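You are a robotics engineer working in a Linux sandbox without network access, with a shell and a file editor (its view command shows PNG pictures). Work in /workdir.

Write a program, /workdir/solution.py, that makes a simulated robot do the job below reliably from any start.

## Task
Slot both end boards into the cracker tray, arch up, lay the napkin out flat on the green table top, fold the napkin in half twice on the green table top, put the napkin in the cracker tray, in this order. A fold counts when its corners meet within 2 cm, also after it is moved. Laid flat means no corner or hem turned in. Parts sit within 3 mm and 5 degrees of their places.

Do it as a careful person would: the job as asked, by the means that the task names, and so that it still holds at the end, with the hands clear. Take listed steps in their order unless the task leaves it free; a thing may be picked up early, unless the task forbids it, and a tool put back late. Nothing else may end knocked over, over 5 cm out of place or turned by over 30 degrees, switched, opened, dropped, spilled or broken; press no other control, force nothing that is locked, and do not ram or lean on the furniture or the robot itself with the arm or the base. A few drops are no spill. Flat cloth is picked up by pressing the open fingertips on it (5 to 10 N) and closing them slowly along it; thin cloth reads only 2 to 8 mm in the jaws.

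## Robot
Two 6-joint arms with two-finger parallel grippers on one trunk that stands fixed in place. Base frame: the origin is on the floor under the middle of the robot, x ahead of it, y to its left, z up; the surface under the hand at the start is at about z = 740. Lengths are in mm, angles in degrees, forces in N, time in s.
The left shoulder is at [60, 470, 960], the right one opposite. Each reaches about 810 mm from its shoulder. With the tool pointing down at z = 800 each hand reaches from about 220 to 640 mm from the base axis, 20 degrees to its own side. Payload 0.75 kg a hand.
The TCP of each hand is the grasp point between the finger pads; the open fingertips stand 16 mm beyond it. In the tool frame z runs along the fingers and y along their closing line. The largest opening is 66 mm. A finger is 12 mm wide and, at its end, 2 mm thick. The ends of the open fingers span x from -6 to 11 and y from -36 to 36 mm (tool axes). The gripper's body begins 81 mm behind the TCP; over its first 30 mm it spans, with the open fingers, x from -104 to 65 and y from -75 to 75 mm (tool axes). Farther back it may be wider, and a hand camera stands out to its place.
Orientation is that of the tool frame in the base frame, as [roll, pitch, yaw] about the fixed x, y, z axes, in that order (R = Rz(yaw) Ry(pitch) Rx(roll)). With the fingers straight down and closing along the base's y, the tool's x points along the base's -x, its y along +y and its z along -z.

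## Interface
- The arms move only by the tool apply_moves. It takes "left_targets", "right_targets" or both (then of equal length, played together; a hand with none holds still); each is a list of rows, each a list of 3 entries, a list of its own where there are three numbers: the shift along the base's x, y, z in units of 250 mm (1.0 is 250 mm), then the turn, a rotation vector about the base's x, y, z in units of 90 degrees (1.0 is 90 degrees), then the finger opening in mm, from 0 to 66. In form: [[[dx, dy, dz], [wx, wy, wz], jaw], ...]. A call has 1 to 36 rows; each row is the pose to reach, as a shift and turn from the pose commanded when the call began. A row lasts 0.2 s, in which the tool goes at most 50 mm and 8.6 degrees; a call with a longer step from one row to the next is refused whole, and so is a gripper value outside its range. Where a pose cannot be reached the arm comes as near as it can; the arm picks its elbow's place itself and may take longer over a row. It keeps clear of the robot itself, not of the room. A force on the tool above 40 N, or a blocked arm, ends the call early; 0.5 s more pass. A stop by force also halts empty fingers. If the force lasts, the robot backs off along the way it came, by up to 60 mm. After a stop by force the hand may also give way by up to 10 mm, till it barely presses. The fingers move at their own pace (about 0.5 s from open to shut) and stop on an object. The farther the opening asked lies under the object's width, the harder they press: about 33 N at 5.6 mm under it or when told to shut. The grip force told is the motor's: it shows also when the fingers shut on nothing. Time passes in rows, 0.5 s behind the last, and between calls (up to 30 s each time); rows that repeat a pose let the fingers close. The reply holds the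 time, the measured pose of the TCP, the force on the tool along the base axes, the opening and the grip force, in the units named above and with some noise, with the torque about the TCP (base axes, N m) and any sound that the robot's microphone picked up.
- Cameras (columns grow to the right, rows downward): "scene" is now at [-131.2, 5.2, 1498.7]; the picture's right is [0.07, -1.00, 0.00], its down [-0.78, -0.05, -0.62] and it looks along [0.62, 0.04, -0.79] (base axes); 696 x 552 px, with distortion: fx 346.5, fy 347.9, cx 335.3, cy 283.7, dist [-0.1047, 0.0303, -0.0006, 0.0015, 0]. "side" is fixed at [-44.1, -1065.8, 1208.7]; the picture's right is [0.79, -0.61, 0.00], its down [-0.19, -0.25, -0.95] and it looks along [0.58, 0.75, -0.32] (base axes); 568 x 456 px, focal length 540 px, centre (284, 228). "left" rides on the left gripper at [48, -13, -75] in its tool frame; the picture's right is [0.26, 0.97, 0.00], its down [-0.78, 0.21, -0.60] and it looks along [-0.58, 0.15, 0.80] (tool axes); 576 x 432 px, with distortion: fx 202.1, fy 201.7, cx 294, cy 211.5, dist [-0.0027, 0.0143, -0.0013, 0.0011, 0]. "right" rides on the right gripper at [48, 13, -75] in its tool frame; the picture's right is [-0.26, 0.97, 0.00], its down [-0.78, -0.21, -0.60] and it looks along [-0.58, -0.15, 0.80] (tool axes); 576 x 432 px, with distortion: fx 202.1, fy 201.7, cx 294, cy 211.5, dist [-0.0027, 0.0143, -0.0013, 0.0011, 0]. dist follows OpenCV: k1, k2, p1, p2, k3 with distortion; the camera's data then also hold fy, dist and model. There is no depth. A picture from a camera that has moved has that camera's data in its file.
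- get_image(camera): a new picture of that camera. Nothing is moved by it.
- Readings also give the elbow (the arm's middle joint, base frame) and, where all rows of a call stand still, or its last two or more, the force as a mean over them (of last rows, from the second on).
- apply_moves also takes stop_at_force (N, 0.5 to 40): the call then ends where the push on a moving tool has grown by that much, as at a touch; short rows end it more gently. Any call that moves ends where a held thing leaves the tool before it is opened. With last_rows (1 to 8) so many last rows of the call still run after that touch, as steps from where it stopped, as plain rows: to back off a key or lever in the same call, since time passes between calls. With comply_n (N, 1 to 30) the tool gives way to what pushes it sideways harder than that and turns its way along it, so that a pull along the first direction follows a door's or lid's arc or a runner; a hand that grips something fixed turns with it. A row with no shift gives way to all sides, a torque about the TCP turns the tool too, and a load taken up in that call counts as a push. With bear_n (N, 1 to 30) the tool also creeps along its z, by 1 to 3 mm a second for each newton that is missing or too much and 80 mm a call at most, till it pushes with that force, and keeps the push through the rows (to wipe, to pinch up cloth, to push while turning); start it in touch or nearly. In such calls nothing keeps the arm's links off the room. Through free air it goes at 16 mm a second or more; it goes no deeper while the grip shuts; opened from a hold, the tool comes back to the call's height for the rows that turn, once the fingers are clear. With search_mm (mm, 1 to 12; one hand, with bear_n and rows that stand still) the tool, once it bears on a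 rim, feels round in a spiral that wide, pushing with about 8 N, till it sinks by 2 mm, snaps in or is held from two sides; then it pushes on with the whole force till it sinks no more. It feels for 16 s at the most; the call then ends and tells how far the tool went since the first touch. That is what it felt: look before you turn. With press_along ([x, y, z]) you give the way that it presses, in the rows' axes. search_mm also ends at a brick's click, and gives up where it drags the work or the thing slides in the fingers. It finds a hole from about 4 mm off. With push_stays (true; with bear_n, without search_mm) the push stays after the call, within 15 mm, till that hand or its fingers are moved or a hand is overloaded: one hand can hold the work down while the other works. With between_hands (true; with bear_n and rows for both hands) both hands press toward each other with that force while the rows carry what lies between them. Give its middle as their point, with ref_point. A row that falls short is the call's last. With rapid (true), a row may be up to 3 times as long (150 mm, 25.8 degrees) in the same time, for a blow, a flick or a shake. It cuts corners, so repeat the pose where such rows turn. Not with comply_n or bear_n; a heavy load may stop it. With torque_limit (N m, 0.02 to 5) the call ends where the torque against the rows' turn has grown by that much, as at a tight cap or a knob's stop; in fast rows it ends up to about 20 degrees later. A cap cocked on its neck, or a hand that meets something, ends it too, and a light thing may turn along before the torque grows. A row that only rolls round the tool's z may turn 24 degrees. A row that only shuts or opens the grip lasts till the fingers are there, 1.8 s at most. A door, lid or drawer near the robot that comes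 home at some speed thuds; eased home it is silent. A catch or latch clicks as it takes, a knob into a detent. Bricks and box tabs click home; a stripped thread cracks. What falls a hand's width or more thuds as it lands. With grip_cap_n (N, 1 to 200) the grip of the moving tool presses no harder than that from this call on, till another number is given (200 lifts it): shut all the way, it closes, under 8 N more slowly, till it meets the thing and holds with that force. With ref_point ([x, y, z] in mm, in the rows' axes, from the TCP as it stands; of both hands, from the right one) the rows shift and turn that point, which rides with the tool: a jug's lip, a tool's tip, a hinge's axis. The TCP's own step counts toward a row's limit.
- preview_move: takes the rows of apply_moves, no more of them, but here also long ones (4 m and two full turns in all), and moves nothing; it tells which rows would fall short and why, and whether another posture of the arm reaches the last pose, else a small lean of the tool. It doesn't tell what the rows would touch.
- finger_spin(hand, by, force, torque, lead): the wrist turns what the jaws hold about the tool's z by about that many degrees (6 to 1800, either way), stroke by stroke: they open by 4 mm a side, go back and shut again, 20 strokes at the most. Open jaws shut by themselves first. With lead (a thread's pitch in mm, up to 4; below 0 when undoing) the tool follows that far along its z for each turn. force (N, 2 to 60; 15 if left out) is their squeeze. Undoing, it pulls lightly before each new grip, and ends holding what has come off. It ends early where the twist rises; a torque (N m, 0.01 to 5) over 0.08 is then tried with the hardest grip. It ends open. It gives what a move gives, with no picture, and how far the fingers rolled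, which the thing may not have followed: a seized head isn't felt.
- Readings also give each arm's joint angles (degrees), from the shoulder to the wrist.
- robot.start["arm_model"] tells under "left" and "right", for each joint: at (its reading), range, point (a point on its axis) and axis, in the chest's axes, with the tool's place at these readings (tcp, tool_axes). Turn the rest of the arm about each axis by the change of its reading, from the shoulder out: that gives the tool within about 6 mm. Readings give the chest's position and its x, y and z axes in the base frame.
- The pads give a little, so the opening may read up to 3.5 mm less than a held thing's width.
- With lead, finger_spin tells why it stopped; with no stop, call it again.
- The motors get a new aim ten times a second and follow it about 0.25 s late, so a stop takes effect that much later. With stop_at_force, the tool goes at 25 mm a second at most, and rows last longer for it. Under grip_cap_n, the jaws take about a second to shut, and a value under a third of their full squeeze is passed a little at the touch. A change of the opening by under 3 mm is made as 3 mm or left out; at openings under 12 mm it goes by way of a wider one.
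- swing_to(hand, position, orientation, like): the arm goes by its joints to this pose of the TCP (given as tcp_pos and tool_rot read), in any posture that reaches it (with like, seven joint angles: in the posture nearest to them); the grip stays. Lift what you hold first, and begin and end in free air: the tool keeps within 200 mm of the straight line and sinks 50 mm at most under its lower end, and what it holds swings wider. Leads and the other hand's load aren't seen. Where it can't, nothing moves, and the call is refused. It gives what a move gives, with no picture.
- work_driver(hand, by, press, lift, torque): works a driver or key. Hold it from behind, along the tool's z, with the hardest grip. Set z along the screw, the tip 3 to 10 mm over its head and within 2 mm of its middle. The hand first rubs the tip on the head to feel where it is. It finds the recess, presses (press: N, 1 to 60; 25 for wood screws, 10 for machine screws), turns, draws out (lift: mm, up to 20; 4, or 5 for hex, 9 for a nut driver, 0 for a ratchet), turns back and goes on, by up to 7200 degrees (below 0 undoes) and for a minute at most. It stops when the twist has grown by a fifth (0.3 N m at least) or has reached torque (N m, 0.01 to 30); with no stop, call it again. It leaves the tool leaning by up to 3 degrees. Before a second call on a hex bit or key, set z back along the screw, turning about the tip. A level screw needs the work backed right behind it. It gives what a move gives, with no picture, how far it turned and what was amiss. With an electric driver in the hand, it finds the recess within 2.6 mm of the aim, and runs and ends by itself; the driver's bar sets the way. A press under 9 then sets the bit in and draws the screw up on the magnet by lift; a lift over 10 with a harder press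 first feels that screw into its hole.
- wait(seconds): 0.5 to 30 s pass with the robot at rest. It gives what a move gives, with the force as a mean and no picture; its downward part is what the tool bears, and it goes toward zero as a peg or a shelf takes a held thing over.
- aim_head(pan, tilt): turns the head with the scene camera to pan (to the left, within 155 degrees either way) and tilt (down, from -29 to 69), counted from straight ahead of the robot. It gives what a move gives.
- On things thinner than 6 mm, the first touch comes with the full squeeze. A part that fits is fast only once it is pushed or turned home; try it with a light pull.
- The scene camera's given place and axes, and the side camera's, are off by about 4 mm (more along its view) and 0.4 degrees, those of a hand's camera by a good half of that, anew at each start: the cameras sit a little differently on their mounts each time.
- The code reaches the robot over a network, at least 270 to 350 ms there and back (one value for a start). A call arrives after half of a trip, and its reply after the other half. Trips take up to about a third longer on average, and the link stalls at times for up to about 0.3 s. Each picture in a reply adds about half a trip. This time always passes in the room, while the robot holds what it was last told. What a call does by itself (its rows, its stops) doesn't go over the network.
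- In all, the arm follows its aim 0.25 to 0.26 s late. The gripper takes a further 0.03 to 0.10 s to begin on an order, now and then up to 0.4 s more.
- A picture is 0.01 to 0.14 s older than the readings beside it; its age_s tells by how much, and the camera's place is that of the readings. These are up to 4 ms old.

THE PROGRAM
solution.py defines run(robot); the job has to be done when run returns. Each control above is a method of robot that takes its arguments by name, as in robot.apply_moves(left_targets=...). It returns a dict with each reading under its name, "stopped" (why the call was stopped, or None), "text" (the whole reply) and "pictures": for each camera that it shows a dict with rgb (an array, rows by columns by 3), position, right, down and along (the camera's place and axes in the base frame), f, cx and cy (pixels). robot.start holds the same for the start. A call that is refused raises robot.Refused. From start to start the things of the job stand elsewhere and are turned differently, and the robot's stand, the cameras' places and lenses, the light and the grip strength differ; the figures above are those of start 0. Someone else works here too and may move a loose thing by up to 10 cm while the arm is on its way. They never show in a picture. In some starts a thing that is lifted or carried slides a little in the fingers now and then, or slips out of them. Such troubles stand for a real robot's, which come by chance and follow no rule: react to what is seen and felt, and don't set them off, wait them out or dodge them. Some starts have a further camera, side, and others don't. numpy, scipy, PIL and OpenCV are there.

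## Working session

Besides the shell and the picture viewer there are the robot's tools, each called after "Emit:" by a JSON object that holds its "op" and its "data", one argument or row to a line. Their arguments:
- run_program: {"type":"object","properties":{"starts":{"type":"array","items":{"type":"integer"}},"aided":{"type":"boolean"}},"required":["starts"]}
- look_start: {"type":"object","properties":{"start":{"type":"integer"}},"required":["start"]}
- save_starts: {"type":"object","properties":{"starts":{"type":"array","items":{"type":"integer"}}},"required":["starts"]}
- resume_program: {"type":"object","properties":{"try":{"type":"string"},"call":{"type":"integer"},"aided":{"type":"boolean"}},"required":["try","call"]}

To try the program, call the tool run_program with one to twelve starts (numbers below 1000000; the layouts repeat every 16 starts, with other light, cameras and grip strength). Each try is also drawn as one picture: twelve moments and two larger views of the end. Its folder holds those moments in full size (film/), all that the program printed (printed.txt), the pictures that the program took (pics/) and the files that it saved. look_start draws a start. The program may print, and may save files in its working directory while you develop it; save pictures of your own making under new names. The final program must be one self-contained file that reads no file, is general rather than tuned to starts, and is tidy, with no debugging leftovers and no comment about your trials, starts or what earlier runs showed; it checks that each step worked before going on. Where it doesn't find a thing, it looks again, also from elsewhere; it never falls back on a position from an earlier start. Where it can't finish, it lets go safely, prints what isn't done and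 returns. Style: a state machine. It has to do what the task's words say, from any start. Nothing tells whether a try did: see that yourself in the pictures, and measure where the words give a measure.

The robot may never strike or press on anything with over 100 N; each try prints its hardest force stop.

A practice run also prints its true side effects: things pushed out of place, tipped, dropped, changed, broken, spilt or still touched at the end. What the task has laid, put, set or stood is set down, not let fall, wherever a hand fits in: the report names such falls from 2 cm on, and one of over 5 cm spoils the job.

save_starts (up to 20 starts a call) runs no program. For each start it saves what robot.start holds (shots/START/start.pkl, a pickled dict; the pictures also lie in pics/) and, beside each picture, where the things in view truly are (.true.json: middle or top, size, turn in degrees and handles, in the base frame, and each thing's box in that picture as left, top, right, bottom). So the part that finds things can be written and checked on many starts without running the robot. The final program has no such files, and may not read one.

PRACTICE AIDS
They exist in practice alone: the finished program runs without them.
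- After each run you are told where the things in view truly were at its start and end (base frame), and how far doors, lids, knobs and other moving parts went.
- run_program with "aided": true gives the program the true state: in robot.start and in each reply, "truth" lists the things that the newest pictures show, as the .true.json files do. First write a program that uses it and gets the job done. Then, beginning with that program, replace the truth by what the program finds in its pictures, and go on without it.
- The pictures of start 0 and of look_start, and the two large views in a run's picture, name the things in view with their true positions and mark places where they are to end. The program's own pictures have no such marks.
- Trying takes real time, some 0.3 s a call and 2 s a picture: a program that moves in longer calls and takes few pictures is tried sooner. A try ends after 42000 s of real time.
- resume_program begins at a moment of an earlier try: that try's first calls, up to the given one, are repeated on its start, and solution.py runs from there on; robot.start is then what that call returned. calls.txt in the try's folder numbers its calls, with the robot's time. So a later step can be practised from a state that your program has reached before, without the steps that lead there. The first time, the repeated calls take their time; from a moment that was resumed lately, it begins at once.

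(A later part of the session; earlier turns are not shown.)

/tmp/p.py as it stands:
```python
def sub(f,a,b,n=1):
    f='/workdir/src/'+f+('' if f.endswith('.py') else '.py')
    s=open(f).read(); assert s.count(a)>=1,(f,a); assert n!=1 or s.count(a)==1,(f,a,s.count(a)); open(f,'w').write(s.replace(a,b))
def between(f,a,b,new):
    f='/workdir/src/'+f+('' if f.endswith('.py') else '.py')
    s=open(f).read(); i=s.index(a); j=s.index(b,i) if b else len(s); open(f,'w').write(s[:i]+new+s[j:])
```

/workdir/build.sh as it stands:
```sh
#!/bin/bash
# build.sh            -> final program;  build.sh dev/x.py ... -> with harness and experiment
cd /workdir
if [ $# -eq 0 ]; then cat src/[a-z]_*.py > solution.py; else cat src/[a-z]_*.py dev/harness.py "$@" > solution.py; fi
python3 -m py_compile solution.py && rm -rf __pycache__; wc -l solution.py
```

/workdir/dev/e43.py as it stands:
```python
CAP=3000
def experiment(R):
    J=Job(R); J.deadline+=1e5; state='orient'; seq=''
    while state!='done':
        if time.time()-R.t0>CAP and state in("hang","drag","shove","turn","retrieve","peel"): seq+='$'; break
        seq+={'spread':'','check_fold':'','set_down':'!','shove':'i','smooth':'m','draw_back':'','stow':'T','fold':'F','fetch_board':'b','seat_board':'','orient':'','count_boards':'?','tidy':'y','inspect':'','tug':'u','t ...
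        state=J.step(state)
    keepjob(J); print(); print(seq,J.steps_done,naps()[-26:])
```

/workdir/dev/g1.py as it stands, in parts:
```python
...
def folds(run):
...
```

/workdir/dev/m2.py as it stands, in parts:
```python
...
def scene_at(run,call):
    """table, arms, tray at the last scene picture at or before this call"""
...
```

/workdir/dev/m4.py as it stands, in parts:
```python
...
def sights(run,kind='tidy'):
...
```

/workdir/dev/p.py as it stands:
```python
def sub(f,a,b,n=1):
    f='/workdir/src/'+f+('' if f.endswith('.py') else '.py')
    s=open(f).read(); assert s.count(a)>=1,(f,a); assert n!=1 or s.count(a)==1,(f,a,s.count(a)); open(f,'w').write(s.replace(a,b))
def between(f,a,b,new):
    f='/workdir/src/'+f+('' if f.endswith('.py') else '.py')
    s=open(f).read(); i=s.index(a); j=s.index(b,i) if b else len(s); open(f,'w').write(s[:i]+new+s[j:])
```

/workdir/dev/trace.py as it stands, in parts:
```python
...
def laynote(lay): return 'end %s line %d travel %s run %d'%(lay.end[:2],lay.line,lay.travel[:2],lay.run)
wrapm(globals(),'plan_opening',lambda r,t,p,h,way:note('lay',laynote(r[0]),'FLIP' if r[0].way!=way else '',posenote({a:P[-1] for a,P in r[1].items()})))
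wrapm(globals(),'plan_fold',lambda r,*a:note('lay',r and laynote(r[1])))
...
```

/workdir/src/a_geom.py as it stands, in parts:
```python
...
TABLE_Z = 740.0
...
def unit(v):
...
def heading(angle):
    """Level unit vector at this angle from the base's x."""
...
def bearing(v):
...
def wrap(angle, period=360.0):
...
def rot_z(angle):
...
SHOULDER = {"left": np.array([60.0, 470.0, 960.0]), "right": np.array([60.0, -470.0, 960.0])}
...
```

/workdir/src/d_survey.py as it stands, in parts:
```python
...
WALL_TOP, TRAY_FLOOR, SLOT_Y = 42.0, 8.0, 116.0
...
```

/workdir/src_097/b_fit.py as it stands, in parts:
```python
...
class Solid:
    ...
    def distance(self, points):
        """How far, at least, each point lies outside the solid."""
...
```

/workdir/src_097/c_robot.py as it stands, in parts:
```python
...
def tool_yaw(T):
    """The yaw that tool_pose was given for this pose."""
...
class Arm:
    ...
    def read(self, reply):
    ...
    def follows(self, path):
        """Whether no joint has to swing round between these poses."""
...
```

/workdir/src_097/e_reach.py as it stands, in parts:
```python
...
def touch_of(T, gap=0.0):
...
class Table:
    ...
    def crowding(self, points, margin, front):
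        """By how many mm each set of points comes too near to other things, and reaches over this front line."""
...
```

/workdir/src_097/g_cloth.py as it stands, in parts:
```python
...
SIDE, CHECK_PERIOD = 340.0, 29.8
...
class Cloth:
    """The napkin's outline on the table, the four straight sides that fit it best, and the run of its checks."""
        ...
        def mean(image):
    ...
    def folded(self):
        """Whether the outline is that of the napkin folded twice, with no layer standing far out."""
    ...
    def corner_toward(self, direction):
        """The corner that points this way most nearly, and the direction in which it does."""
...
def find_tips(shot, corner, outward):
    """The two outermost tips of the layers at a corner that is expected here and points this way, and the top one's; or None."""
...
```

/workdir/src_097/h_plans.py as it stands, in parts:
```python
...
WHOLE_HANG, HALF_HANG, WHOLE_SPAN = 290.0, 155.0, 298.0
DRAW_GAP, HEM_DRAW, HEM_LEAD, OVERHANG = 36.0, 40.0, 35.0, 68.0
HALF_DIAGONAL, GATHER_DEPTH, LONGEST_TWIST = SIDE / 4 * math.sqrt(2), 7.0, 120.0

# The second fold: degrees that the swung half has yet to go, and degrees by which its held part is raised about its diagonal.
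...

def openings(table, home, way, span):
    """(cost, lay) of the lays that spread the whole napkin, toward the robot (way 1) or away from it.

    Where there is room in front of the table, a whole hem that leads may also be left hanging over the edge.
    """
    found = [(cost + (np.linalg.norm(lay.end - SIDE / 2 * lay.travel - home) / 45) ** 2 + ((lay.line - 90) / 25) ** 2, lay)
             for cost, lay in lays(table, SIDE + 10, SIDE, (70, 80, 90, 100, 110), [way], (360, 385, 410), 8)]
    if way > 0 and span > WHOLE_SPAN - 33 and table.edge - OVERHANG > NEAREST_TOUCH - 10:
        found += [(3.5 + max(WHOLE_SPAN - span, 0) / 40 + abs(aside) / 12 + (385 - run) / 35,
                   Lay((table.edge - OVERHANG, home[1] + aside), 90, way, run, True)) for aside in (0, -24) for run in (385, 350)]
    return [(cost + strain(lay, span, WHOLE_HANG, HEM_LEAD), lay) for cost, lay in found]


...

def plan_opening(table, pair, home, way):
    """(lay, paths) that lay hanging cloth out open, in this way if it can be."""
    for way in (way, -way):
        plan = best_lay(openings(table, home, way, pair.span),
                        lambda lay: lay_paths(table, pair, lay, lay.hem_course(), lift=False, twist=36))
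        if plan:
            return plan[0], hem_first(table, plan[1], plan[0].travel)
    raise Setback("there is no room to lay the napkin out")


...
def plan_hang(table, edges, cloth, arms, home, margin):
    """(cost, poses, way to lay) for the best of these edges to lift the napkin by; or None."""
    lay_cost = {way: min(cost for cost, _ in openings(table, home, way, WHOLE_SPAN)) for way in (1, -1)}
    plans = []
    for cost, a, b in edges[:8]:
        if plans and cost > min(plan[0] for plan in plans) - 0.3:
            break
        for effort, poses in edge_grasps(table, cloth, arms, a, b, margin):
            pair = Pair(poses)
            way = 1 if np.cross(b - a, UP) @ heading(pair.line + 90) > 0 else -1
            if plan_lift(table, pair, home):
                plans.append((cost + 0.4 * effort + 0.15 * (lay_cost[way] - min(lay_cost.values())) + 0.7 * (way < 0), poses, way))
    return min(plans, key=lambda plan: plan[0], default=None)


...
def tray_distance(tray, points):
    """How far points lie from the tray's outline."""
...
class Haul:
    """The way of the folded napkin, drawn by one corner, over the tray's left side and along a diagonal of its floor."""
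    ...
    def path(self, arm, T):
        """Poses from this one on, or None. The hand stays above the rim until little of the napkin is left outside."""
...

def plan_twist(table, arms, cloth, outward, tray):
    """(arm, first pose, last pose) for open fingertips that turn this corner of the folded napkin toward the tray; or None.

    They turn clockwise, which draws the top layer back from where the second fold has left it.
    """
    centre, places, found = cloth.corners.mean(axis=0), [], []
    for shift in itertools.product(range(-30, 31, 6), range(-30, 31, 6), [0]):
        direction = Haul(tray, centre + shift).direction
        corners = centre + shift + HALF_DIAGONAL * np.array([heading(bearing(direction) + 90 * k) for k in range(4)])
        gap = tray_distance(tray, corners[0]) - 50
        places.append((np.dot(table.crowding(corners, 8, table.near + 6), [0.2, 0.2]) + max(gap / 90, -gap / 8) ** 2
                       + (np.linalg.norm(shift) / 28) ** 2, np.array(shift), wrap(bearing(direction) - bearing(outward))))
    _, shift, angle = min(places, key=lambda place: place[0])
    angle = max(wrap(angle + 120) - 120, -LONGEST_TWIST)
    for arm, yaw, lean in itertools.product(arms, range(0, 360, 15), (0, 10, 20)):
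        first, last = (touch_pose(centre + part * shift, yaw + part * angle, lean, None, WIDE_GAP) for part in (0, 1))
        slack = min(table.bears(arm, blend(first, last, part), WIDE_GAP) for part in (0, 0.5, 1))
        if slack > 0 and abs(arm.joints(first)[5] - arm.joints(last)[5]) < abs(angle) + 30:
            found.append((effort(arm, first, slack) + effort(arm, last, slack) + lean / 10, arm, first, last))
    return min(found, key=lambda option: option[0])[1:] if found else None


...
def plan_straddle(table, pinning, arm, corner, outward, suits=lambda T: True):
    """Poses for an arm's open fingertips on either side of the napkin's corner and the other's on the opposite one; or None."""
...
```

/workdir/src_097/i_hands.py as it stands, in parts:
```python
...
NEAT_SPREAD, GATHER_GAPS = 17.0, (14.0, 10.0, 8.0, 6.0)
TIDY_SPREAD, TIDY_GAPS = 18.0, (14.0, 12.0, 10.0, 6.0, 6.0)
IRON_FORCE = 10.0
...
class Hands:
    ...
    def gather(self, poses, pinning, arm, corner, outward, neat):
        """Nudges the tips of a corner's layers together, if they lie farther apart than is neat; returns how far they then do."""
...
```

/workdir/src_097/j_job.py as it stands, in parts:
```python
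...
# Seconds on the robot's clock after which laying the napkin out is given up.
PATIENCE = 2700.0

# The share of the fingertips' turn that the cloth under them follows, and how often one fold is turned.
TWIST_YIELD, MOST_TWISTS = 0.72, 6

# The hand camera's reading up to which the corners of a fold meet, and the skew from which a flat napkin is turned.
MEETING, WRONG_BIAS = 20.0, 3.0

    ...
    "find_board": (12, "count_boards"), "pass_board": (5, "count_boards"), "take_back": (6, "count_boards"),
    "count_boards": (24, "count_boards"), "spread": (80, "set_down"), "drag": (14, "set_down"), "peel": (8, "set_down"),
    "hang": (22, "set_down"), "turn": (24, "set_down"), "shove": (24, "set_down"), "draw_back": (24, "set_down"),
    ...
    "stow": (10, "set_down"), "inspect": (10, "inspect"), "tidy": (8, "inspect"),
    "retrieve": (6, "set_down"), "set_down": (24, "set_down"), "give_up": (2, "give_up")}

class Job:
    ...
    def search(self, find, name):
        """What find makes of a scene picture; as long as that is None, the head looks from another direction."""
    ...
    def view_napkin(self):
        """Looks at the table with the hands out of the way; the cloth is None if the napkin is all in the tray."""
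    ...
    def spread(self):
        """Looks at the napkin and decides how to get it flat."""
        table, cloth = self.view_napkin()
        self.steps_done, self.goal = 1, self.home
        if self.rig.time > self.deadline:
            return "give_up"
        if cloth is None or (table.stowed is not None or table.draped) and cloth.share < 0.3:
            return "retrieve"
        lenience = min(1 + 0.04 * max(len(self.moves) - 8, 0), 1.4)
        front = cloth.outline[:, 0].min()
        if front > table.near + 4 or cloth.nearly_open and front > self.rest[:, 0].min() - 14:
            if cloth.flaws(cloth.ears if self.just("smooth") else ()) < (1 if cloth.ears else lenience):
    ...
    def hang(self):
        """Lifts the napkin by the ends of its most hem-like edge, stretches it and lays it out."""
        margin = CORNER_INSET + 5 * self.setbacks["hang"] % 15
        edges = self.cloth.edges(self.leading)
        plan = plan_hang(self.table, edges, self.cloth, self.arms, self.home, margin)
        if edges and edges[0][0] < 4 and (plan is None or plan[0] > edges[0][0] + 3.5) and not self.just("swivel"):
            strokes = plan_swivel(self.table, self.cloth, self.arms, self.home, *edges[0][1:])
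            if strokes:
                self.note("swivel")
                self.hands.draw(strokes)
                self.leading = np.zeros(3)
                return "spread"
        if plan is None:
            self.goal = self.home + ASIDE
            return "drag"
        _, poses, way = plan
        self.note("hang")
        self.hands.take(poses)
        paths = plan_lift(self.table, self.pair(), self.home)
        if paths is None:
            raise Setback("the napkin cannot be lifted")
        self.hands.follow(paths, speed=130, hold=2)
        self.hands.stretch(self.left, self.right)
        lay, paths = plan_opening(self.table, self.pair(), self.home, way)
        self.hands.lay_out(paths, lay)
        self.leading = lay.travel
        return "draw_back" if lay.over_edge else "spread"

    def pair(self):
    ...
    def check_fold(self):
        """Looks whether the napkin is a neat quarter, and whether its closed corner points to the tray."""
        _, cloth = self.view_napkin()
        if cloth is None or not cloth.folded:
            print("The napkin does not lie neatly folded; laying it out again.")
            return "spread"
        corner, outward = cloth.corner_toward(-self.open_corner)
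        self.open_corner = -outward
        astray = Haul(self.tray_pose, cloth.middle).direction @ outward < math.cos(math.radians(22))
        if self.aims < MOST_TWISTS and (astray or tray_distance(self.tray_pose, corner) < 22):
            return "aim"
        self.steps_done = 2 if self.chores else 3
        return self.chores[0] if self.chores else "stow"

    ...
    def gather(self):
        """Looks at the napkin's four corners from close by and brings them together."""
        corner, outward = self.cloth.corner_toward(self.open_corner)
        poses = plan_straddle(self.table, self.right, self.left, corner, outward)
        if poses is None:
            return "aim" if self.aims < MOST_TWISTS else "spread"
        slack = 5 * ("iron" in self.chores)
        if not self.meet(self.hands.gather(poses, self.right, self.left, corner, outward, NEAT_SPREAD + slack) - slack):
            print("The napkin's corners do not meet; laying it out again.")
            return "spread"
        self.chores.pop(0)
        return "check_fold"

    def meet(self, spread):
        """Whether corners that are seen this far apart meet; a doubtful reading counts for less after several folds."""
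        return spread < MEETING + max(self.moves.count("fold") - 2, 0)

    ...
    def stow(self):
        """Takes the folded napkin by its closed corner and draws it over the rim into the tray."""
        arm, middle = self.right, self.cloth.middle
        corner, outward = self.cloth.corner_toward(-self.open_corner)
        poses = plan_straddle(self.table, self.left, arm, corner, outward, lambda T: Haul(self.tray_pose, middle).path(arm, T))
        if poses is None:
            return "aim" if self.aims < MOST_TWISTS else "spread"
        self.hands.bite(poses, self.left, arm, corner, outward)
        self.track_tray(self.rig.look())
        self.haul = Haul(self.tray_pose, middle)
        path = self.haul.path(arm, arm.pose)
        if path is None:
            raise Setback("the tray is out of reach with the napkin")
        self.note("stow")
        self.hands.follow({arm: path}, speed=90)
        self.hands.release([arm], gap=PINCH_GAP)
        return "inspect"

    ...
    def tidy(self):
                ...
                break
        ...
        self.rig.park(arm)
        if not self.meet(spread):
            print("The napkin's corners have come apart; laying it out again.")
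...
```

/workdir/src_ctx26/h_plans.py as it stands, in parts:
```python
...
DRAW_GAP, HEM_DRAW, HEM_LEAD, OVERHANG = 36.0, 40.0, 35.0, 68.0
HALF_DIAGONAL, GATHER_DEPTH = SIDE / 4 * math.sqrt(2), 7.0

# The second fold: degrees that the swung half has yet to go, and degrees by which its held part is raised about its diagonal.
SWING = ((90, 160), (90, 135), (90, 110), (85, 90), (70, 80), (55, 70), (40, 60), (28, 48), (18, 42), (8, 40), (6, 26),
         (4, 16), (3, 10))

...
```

```bash
cd /workdir/dev; cat > ed30.py <<'E'
from p import *
sub('h_plans','DRAW_GAP, HEM_DRAW, HEM_LEAD, OVERHANG = 36.0, 40.0, 35.0, 68.0','DRAW_GAP, HEM_DRAW, HEM_LEAD, OVERHANG, WELL_SPREAD = 36.0, 40.0, 35.0, 68.0, 0.6')
sub('h_plans','''HALF_DIAGONAL, GATHER_DEPTH, LONGEST_TWIST = SIDE / 4 * math.sqrt(2), 7.0, 120.0
''','''HALF_DIAGONAL, GATHER_DEPTH = SIDE / 4 * math.sqrt(2), 7.0

# The longest turn of the fingertips on the folded napkin, and the share of it that the cloth follows.
LONGEST_TWIST, TWIST_YIELD = 120.0, 0.72
''')
sub('h_plans','''def openings(table, home, way, span):
    """(cost, lay) of the lays that spread the whole napkin, toward the robot (way 1) or away from it.

    Where there is room in front of the table, a whole hem that leads may also be left hanging over the edge.
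    """''','''def openings(table, home, way, span, share):
    """(cost, lay) of the lays that spread the whole napkin, toward the robot (way 1) or away from it.

    Where there is room in front of the table, a whole hem that leads may also be left hanging over the edge, but only if
    so large a share of the napkin is spread that the rest lies on the table and holds it.
    """''')
sub('h_plans','if way > 0 and span > WHOLE_SPAN - 33 and table.edge','if way > 0 and span > WHOLE_SPAN - 33 and share > WELL_SPREAD and table.edge')
sub('h_plans','def plan_opening(table, pair, home, way):','def plan_opening(table, pair, home, way, share):')
sub('h_plans','openings(table, home, way, pair.span),','openings(table, home, way, pair.span, share),')
sub('h_plans','openings(table, home, way, WHOLE_SPAN))','openings(table, home, way, WHOLE_SPAN, cloth.share))')
sub('j_job','plan_opening(self.table, self.pair(), self.home, way)','plan_opening(self.table, self.pair(), self.home, way, self.cloth.share)')
sub('j_job','''# The share of the fingertips' turn that the cloth under them follows, and how often one fold is turned.
TWIST_YIELD, MOST_TWISTS = 0.72, 6''','''# How often one fold is turned toward the tray.
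MOST_TWISTS = 8''')
between('h_plans','def plan_twist(','    for arm, yaw, lean in itertools.product(arms, range(0, 360, 15)','''def aim_at_tray(table, arms, centre, tray):
    """The way for the folded napkin's closed corner to point: to the tray, or as near that as lets the right hand take it."""
    toward = Haul(tray, centre).direction
    for off in (0, -8, 8, -16, 16, -24, 24):
        ways = (rot_z(off + error) @ toward for error in (-7, 7))
        if all(plan_bite(table, arms, centre, centre + HALF_DIAGONAL * way, way, tray) for way in ways):
            return rot_z(off) @ toward
    return toward


def plan_twist(table, arms, cloth, outward, tray):
    """(arm, first pose, last pose) for open fingertips that turn this corner of the folded napkin toward the tray; or None.

    They turn clockwise, which draws the top layer back from where the second fold has left it.
    """
    centre, found = cloth.corners.mean(axis=0), []

    def cost(shift):
        toward = bearing(Haul(tray, centre + shift).direction)
        corners = centre + shift + HALF_DIAGONAL * np.array([heading(toward + 90 * k) for k in range(4)])
        gap = tray_distance(tray, corners[0]) - 50
        return (sum(table.crowding(corners, 8, table.near + 6)) / 5 + max(gap / 90, -gap / 8) ** 2 + (np.linalg.norm(shift) / 28) ** 2
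                + (max(math.dist(corners[0, :2], SHOULDER["right"][:2]) - 600, 0) / 22) ** 2)

    shift = np.array(min(itertools.product(range(-30, 31, 6), range(-30, 31, 6), [0]), key=cost))
    angle = wrap(bearing(aim_at_tray(table, arms, centre + shift, tray)) - bearing(outward) + 120) - 120
    angle = max(angle / TWIST_YIELD, -LONGEST_TWIST)
''')
s=open('/workdir/src/h_plans.py').read()
s+='''

def plan_bite(table, arms, centre, corner, outward, tray):
    """Poses in which the left hand pins the folded napkin and the right takes this corner to draw it into the tray; or None."""
    return plan_straddle(table, *arms, corner, outward, lambda T: Haul(tray, centre).path(arms[1], T))
'''
open('/workdir/src/h_plans.py','w').write(s)
sub('j_job','''        _, cloth = self.view_napkin()
        if cloth is None or not cloth.folded:''','''        table, cloth = self.view_napkin()
        if cloth is None or not cloth.folded:''')
sub('j_job','''        astray = Haul(self.tray_pose, cloth.middle).direction @ outward < math.cos(math.radians(22))
        if self.aims < MOST_TWISTS and (astray or tray_distance(self.tray_pose, corner) < 22):
            return "aim"
''','''        tray, middle = self.tray_pose, cloth.middle
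        astray = aim_at_tray(table, self.arms, middle, tray) @ outward < math.cos(math.radians(22)) or tray_distance(tray, corner) < 22
        if self.aims < MOST_TWISTS and (astray or not plan_bite(table, self.arms, middle, corner, outward, tray)):
            return "aim"
''')
sub('j_job','''        poses = plan_straddle(self.table, self.left, arm, corner, outward, lambda T: Haul(self.tray_pose, middle).path(arm, T))
        if poses is None:
            return "aim" if self.aims < MOST_TWISTS else "spread"
''','''        poses = plan_bite(self.table, self.arms, middle, corner, outward, self.tray_pose)
        if poses is None:
            return "spread"
''')
E
python3 ed30.py; sed -i "s/lambda r,t,p,h,way:note('lay'/lambda r,t,p,h,way,*a:note('lay'/" trace.py; cat > m6.py <<'E'
from m2 import *
# replay check_fold decisions on logged pictures
for d in sorted(glob.glob('/workdir/runs/09[68]_*')):
    run=d.split('/')[-1]; T=open(d+'/dev.txt').read().split('\n'); out=[]
    ks=[(int(l[1:].split()[0]),l.split()[-1]) for l in T if re.search(r'===== (stow|gather)',l)]
    for k,name in ks[:4]:
        table,arms,tray,S,shot=scene_at(run,k); c=Cloth(table); C,o=c.corner_toward(-S['vars']['open_corner'])
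        H=Haul(tray,c.middle).direction; a=aim_at_tray(table,arms,c.middle,tray)
        p=plan_twist(table,arms,c,o,tray)
        out.append('%s(%d,%d) aim%d is%d %s tw%s'%(name[0],*c.middle[:2],round(wrap(bearing(a)-bearing(H))),wrap(bearing(o)-bearing(H)),'ok' if plan_bite(table,arms,c.middle,C,o,tray) else 'NO',p and (round(wrap(tool_yaw(p[2])-tool_yaw(p[1]))),*(touch_of(p[2])-touch_of(p[1]))[:2].round().astype(int).tolist())))
    s=int(run.split('start')[1]); print(s,s%16,' | '.join(out),flush=True)
E
time python3 m6.py
```

```text
120 8 g(450,95) aim0 is15 ok tw(-22, 0, -6) | g(473,84) aim0 is7 ok tw(-11, 0, -6) | s(473,84) aim0 is7 ok tw(-11, 0, -6) | g(442,98) aim0 is3 ok tw(-6, 0, -6)
121 9 g(385,27) aim0 is1 ok tw(-2, 0, 0) | g(374,4) aim0 is-20 ok tw(29, 0, 0) | s(374,4) aim0 is-20 ok tw(29, 0, 0)
122 10 g(380,29) aim0 is2 ok tw(-3, 0, -6) | g(399,22) aim0 is-14 ok tw(20, 0, -6) | s(399,22) aim0 is-14 ok tw(20, 0, -6)
123 11 g(408,76) aim0 is16 ok tw(-23, 0, -6) | g(416,68) aim0 is18 ok tw(-26, 0, -6) | s(416,68) aim0 is18 ok tw(-26, 0, -6)
124 12 g(409,79) aim0 is21 ok tw(-30, 0, -6) | g(400,63) aim0 is4 ok tw(-6, 0, -6) | s(400,63) aim0 is4 ok tw(-6, 0, -6)
125 13 
126 14 g(396,31) aim0 is6 ok tw(-9, 0, -6) | g(418,18) aim0 is-13 ok tw(19, 0, 0) | s(418,18) aim0 is-13 ok tw(19, 0, 0)
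127 15 g(384,160) aim0 is2 ok tw(-5, 0, -6) | g(407,161) aim-8 is-20 ok tw(-8, -6, 0) | s(407,161) aim-8 is-20 ok tw(-8, -6, 0)
128 0 g(404,21) aim0 is3 ok tw(-5, 0, -6) | g(419,13) aim0 is11 ok tw(-16, 0, -6) | s(419,13) aim0 is11 ok tw(-16, 0, -6)
129 1 g(472,130) aim-16 is16 NO tw(-30, -6, -18) | g(513,102) aim-16 is13 NO tw(-21, -12, 12) | s(513,102) aim-16 is12 NO tw(-21, -12, 12) | s(512,112) aim-8 is1 NO tw(-7, -12, 0)
130 2 g(400,21) aim0 is1 ok tw(-3, 0, -6) | g(422,15) aim0 is6 ok tw(-9, 0, -6) | s(422,15) aim0 is6 ok tw(-9, 0, -6)
131 3 g(423,93) aim0 is21 ok tw(-31, 0, -6) | g(449,97) aim0 is20 ok tw(-29, 0, -6) | s(449,97) aim0 is20 ok tw(-29, 0, -6)
1008 0 g(396,41) aim0 is14 ok tw(-20, 0, -6) | g(409,31) aim0 is16 ok tw(-24, 0, -6) | s(409,31) aim0 is16 ok tw(-23, 0, -6)
1009 1 g(462,168) aim-16 is19 NO tw(-44, -12, -30) | g(468,156) aim-16 is8 NO tw(-30, -6, -30)
1010 2 g(392,21) aim0 is4 ok tw(-6, 0, -6) | g(407,16) aim0 is8 ok tw(-12, 0, -6) | s(407,16) aim0 is8 ok tw(-12, 0, -6)
1011 3 g(417,83) aim0 is13 ok tw(-19, 0, -6) | g(411,68) aim0 is-3 ok tw(4, 0, 0) | s(411,68) aim0 is-3 ok tw(5, 0, 0)
1013 5 g(405,31) aim0 is18 ok tw(-26, 0, -6) | g(414,29) aim0 is13 ok tw(-20, 0, -6) | g(437,24) aim0 is17 ok tw(-25, 0, -6) | s(437,24) aim0 is17 ok tw(-25, 0, -6)
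1015 7 g(446,23) aim0 is11 ok tw(-15, 0, -6) | g(459,15) aim0 is7 ok tw(-11, 0, -6) | s(459,15) aim0 is7 ok tw(-11, 0, -6)
1025 1 g(455,158) aim-16 is15 NO tw(-40, -6, -30) | g(470,132) aim-16 is9 NO tw(-21, -6, -12) | s(472,133) aim-24 is10 NO tw(-19, -12, -18) | s(472,133) aim-24 is4 NO tw(-11, -12, -18)
1041 1 g(456,172) aim-16 is21 NO tw(-46, -12, -30) | g(459,119) aim-8 is5 NO tw(-15, -6, -6) | s(459,119) aim-8 is5 NO tw(-15, -6, -6) | s(459,119) aim-8 is0 ok tw(-8, -6, -6)
1057 1 g(466,159) aim-16 is10 NO tw(-32, -12, -30) | g(454,117) aim-8 is-8 ok tw(4, -6, -6)
1073 1 g(465,153) aim-16 is5 NO tw(-15, -6, -30) | g(478,158) aim-16 is7 NO tw(-28, -12, -30) | s(478,158) aim-16 is7 NO tw(-28, -12, -30) | s(475,156) aim-16 is1 NO tw(-19, -12, -30)
1089 1 
1105 1 
real	2m18.098s
user	2m19.020s
sys	0m2.739s
```

```bash
cd /workdir/dev; cat > m7.py <<'E'
from m4 import *
rows=[]
for d in sorted(glob.glob('/workdir/runs/09[4568]_*')):
    run=d.split('/')[-1]
    for kind in ('tidy','gather'):
        try:
          for n,(k,shot,arm,p,C,S,l) in enumerate(sights(run,kind)):
            if len(C)!=4: continue
            tray=S['tray']; K=C.mean(0); o=unit((K-tray[:3,3])*[1,1,0]) if kind=='tidy' else S['vars']['open_corner']
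            corner=np.r_[p[:2],TABLE_Z+TRAY_FLOOR*(kind=='tidy')+2+S['floor'][kind=='tidy']]
            t=find_tips(shot,corner,o)
            if t is None: continue
            w,*tt=spatial.distance.pdist(t); rows.append((run,kind,n,max([w-1,*tt]),w,spatial.distance.pdist(C).max(),len(t)))
        except Exception as e: print(run,kind,repr(e)[:80])
pickle.dump(rows,open('m7.pkl','wb'))
for kind in ('tidy','gather'):
    print(kind)
    for lo,hi in ((0,8),(8,11),(11,13),(13,15),(15,16),(16,17),(17,18),(18,19),(19,20),(20,23),(23,28),(28,99)):
        print('  read %2d-%2d true'%(lo,hi),sorted(round(r[5]) for r in rows if r[1]==kind and lo<=r[3]<hi))
E
time python3 m7.py
```

```text
094_start100 tidy EOFError('Ran out of input')
094_start100 gather EOFError('Ran out of input')
094_start101 tidy EOFError('Ran out of input')
094_start101 gather EOFError('Ran out of input')
094_start102 tidy EOFError('Ran out of input')
094_start102 gather EOFError('Ran out of input')
094_start103 tidy EOFError('Ran out of input')
094_start103 gather EOFError('Ran out of input')
094_start104 tidy EOFError('Ran out of input')
094_start104 gather EOFError('Ran out of input')
094_start105 tidy EOFError('Ran out of input')
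094_start105 gather EOFError('Ran out of input')
094_start106 tidy EOFError('Ran out of input')
094_start106 gather EOFError('Ran out of input')
094_start107 tidy EOFError('Ran out of input')
094_start107 gather EOFError('Ran out of input')
094_start96 tidy EOFError('Ran out of input')
094_start96 gather EOFError('Ran out of input')
094_start98 tidy EOFError('Ran out of input')
094_start98 gather EOFError('Ran out of input')
094_start99 tidy EOFError('Ran out of input')
094_start99 gather EOFError('Ran out of input')
tidy
  read  0- 8 true [6, 7, 8, 9, 9, 9, 10, 11, 11, 12, 15, 16]
  read  8-11 true [8, 8, 10, 12, 12, 12, 13, 13, 14, 16]
  read 11-13 true [12, 12, 14, 14]
  read 13-15 true [12]
  read 15-16 true [22, 25]
  read 16-17 true []
  read 17-18 true []
  read 18-19 true [13]
  read 19-20 true [23]
  read 20-23 true [21, 22, 24, 31]
  read 23-28 true [23, 24, 25, 29, 37]
  read 28-99 true [12, 12, 36, 42, 43]
gather
  read  0- 8 true [6, 7, 7, 8, 8, 9, 10, 10, 10, 10, 11, 12, 12, 12, 13, 15, 27]
  read  8-11 true [6, 8, 8, 9, 9, 10, 10, 11, 13, 13, 14, 14, 15, 16, 17]
  read 11-13 true [10, 10, 11, 11, 12, 17, 18, 20, 30]
  read 13-15 true [13, 14, 14, 15, 16, 17, 24, 27]
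  read 15-16 true [10]
  read 16-17 true [16, 26, 29]
  read 17-18 true [17, 17, 18, 18, 24]
  read 18-19 true [18, 18, 20]
  read 19-20 true [15, 16, 17, 19, 22]
  read 20-23 true [17, 19, 20, 20, 21, 25, 43]
  read 23-28 true [22, 23, 24, 24, 24, 26, 28, 39]
  read 28-99 true [25, 28, 30, 30, 30, 31, 31, 32, 34, 34, 35, 35, 35, 36, 38, 38, 38, 38, 47, 47, 54, 54, 64]
real	1m55.972s
user	1m43.663s
sys	0m2.881s
```

```bash
cd /workdir/dev; cat > ed31.py <<'E'
from p import *
sub('j_job','''# The hand camera's reading up to which the corners of a fold meet, and the skew from which a flat napkin is turned.
MEETING, WRONG_BIAS = 20.0, 3.0''','''# The hand camera's readings up to which the corners of a fold meet, on the table and at the last look in the tray.
MEETING, SURELY_MEETING = 20.0, 15.0

# The skew from which a flat napkin is turned before it is folded.
WRONG_BIAS = 3.0''')
sub('j_job','PATIENCE = 2700.0','PATIENCE = 3600.0')
sub('j_job','''        if not self.meet(self.hands.gather(poses, self.right, self.left, corner, outward, NEAT_SPREAD + slack) - slack):''',
'''        if not self.meet(self.hands.gather(poses, self.right, self.left, corner, outward, NEAT_SPREAD + slack), MEETING + slack):''')
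sub('j_job','''    def meet(self, spread):
        """Whether corners that are seen this far apart meet; a doubtful reading counts for less after several folds."""
        return spread < MEETING + max(self.moves.count("fold") - 2, 0)''','''    def meet(self, spread, limit):
        """Whether corners that are seen this far apart meet; a doubtful reading counts for less after several folds."""
        return spread < limit + max(self.moves.count("fold") - 2, 0)''')
sub('j_job','if not self.meet(spread):','if not self.meet(spread, SURELY_MEETING):')
sub('i_hands','TIDY_SPREAD, TIDY_GAPS = 18.0,','TIDY_SPREAD, TIDY_GAPS = 16.0,')
between('j_job','    "count_boards": (24,','    "retrieve": (6','''    "count_boards": (24, "count_boards"), "spread": (140, "set_down"), "drag": (16, "set_down"), "peel": (10, "set_down"),
    "hang": (32, "set_down"), "turn": (30, "set_down"), "shove": (44, "set_down"), "draw_back": (64, "set_down"),
    "tug": (64, "set_down"), "smooth": (24, "set_down"), "turn_bias": (20, "set_down"), "fold": (10, "set_down"),
    "check_fold": (150, "set_down"), "aim": (64, "set_down"), "gather": (24, "set_down"), "iron": (20, "set_down"),
    "stow": (10, "set_down"), "inspect": (12, "inspect"), "tidy": (10, "inspect"),
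''')
E
python3 ed31.py; cd ..; ./build.sh dev/trace.py dev/e43.py; cd dev; timeout 500 python3 dry4.py 2>&1 | tail -12 | cut -c1-600
```

```text
3211 solution.py
orient; spread; turn bias; spread; fold; check fold; aim; check fold; aim; check fold; aim; check fold; gather; check fold; iron; check fold; iron; check fold; gather; check fold; stow; inspect; The napkin is not all in the tray; laying it out again.
spread; peel; spread; hang; spread; calls 167 sim 363 real 21

 112 lines; ['[11 t28 r8] lay end [350. 194.] line 90 travel [-1.  0.] run 225', '[159 t341 r21] lay end [590. 206.] line 80 travel [ 1.  -0.2] run 360  l [581. 359.] yaw -100 lean 0 r [530.  65.] yaw -100 lean 40 askew']
```

```bash
cd /workdir; cp -r src src_099
```

```text
(no output)
```

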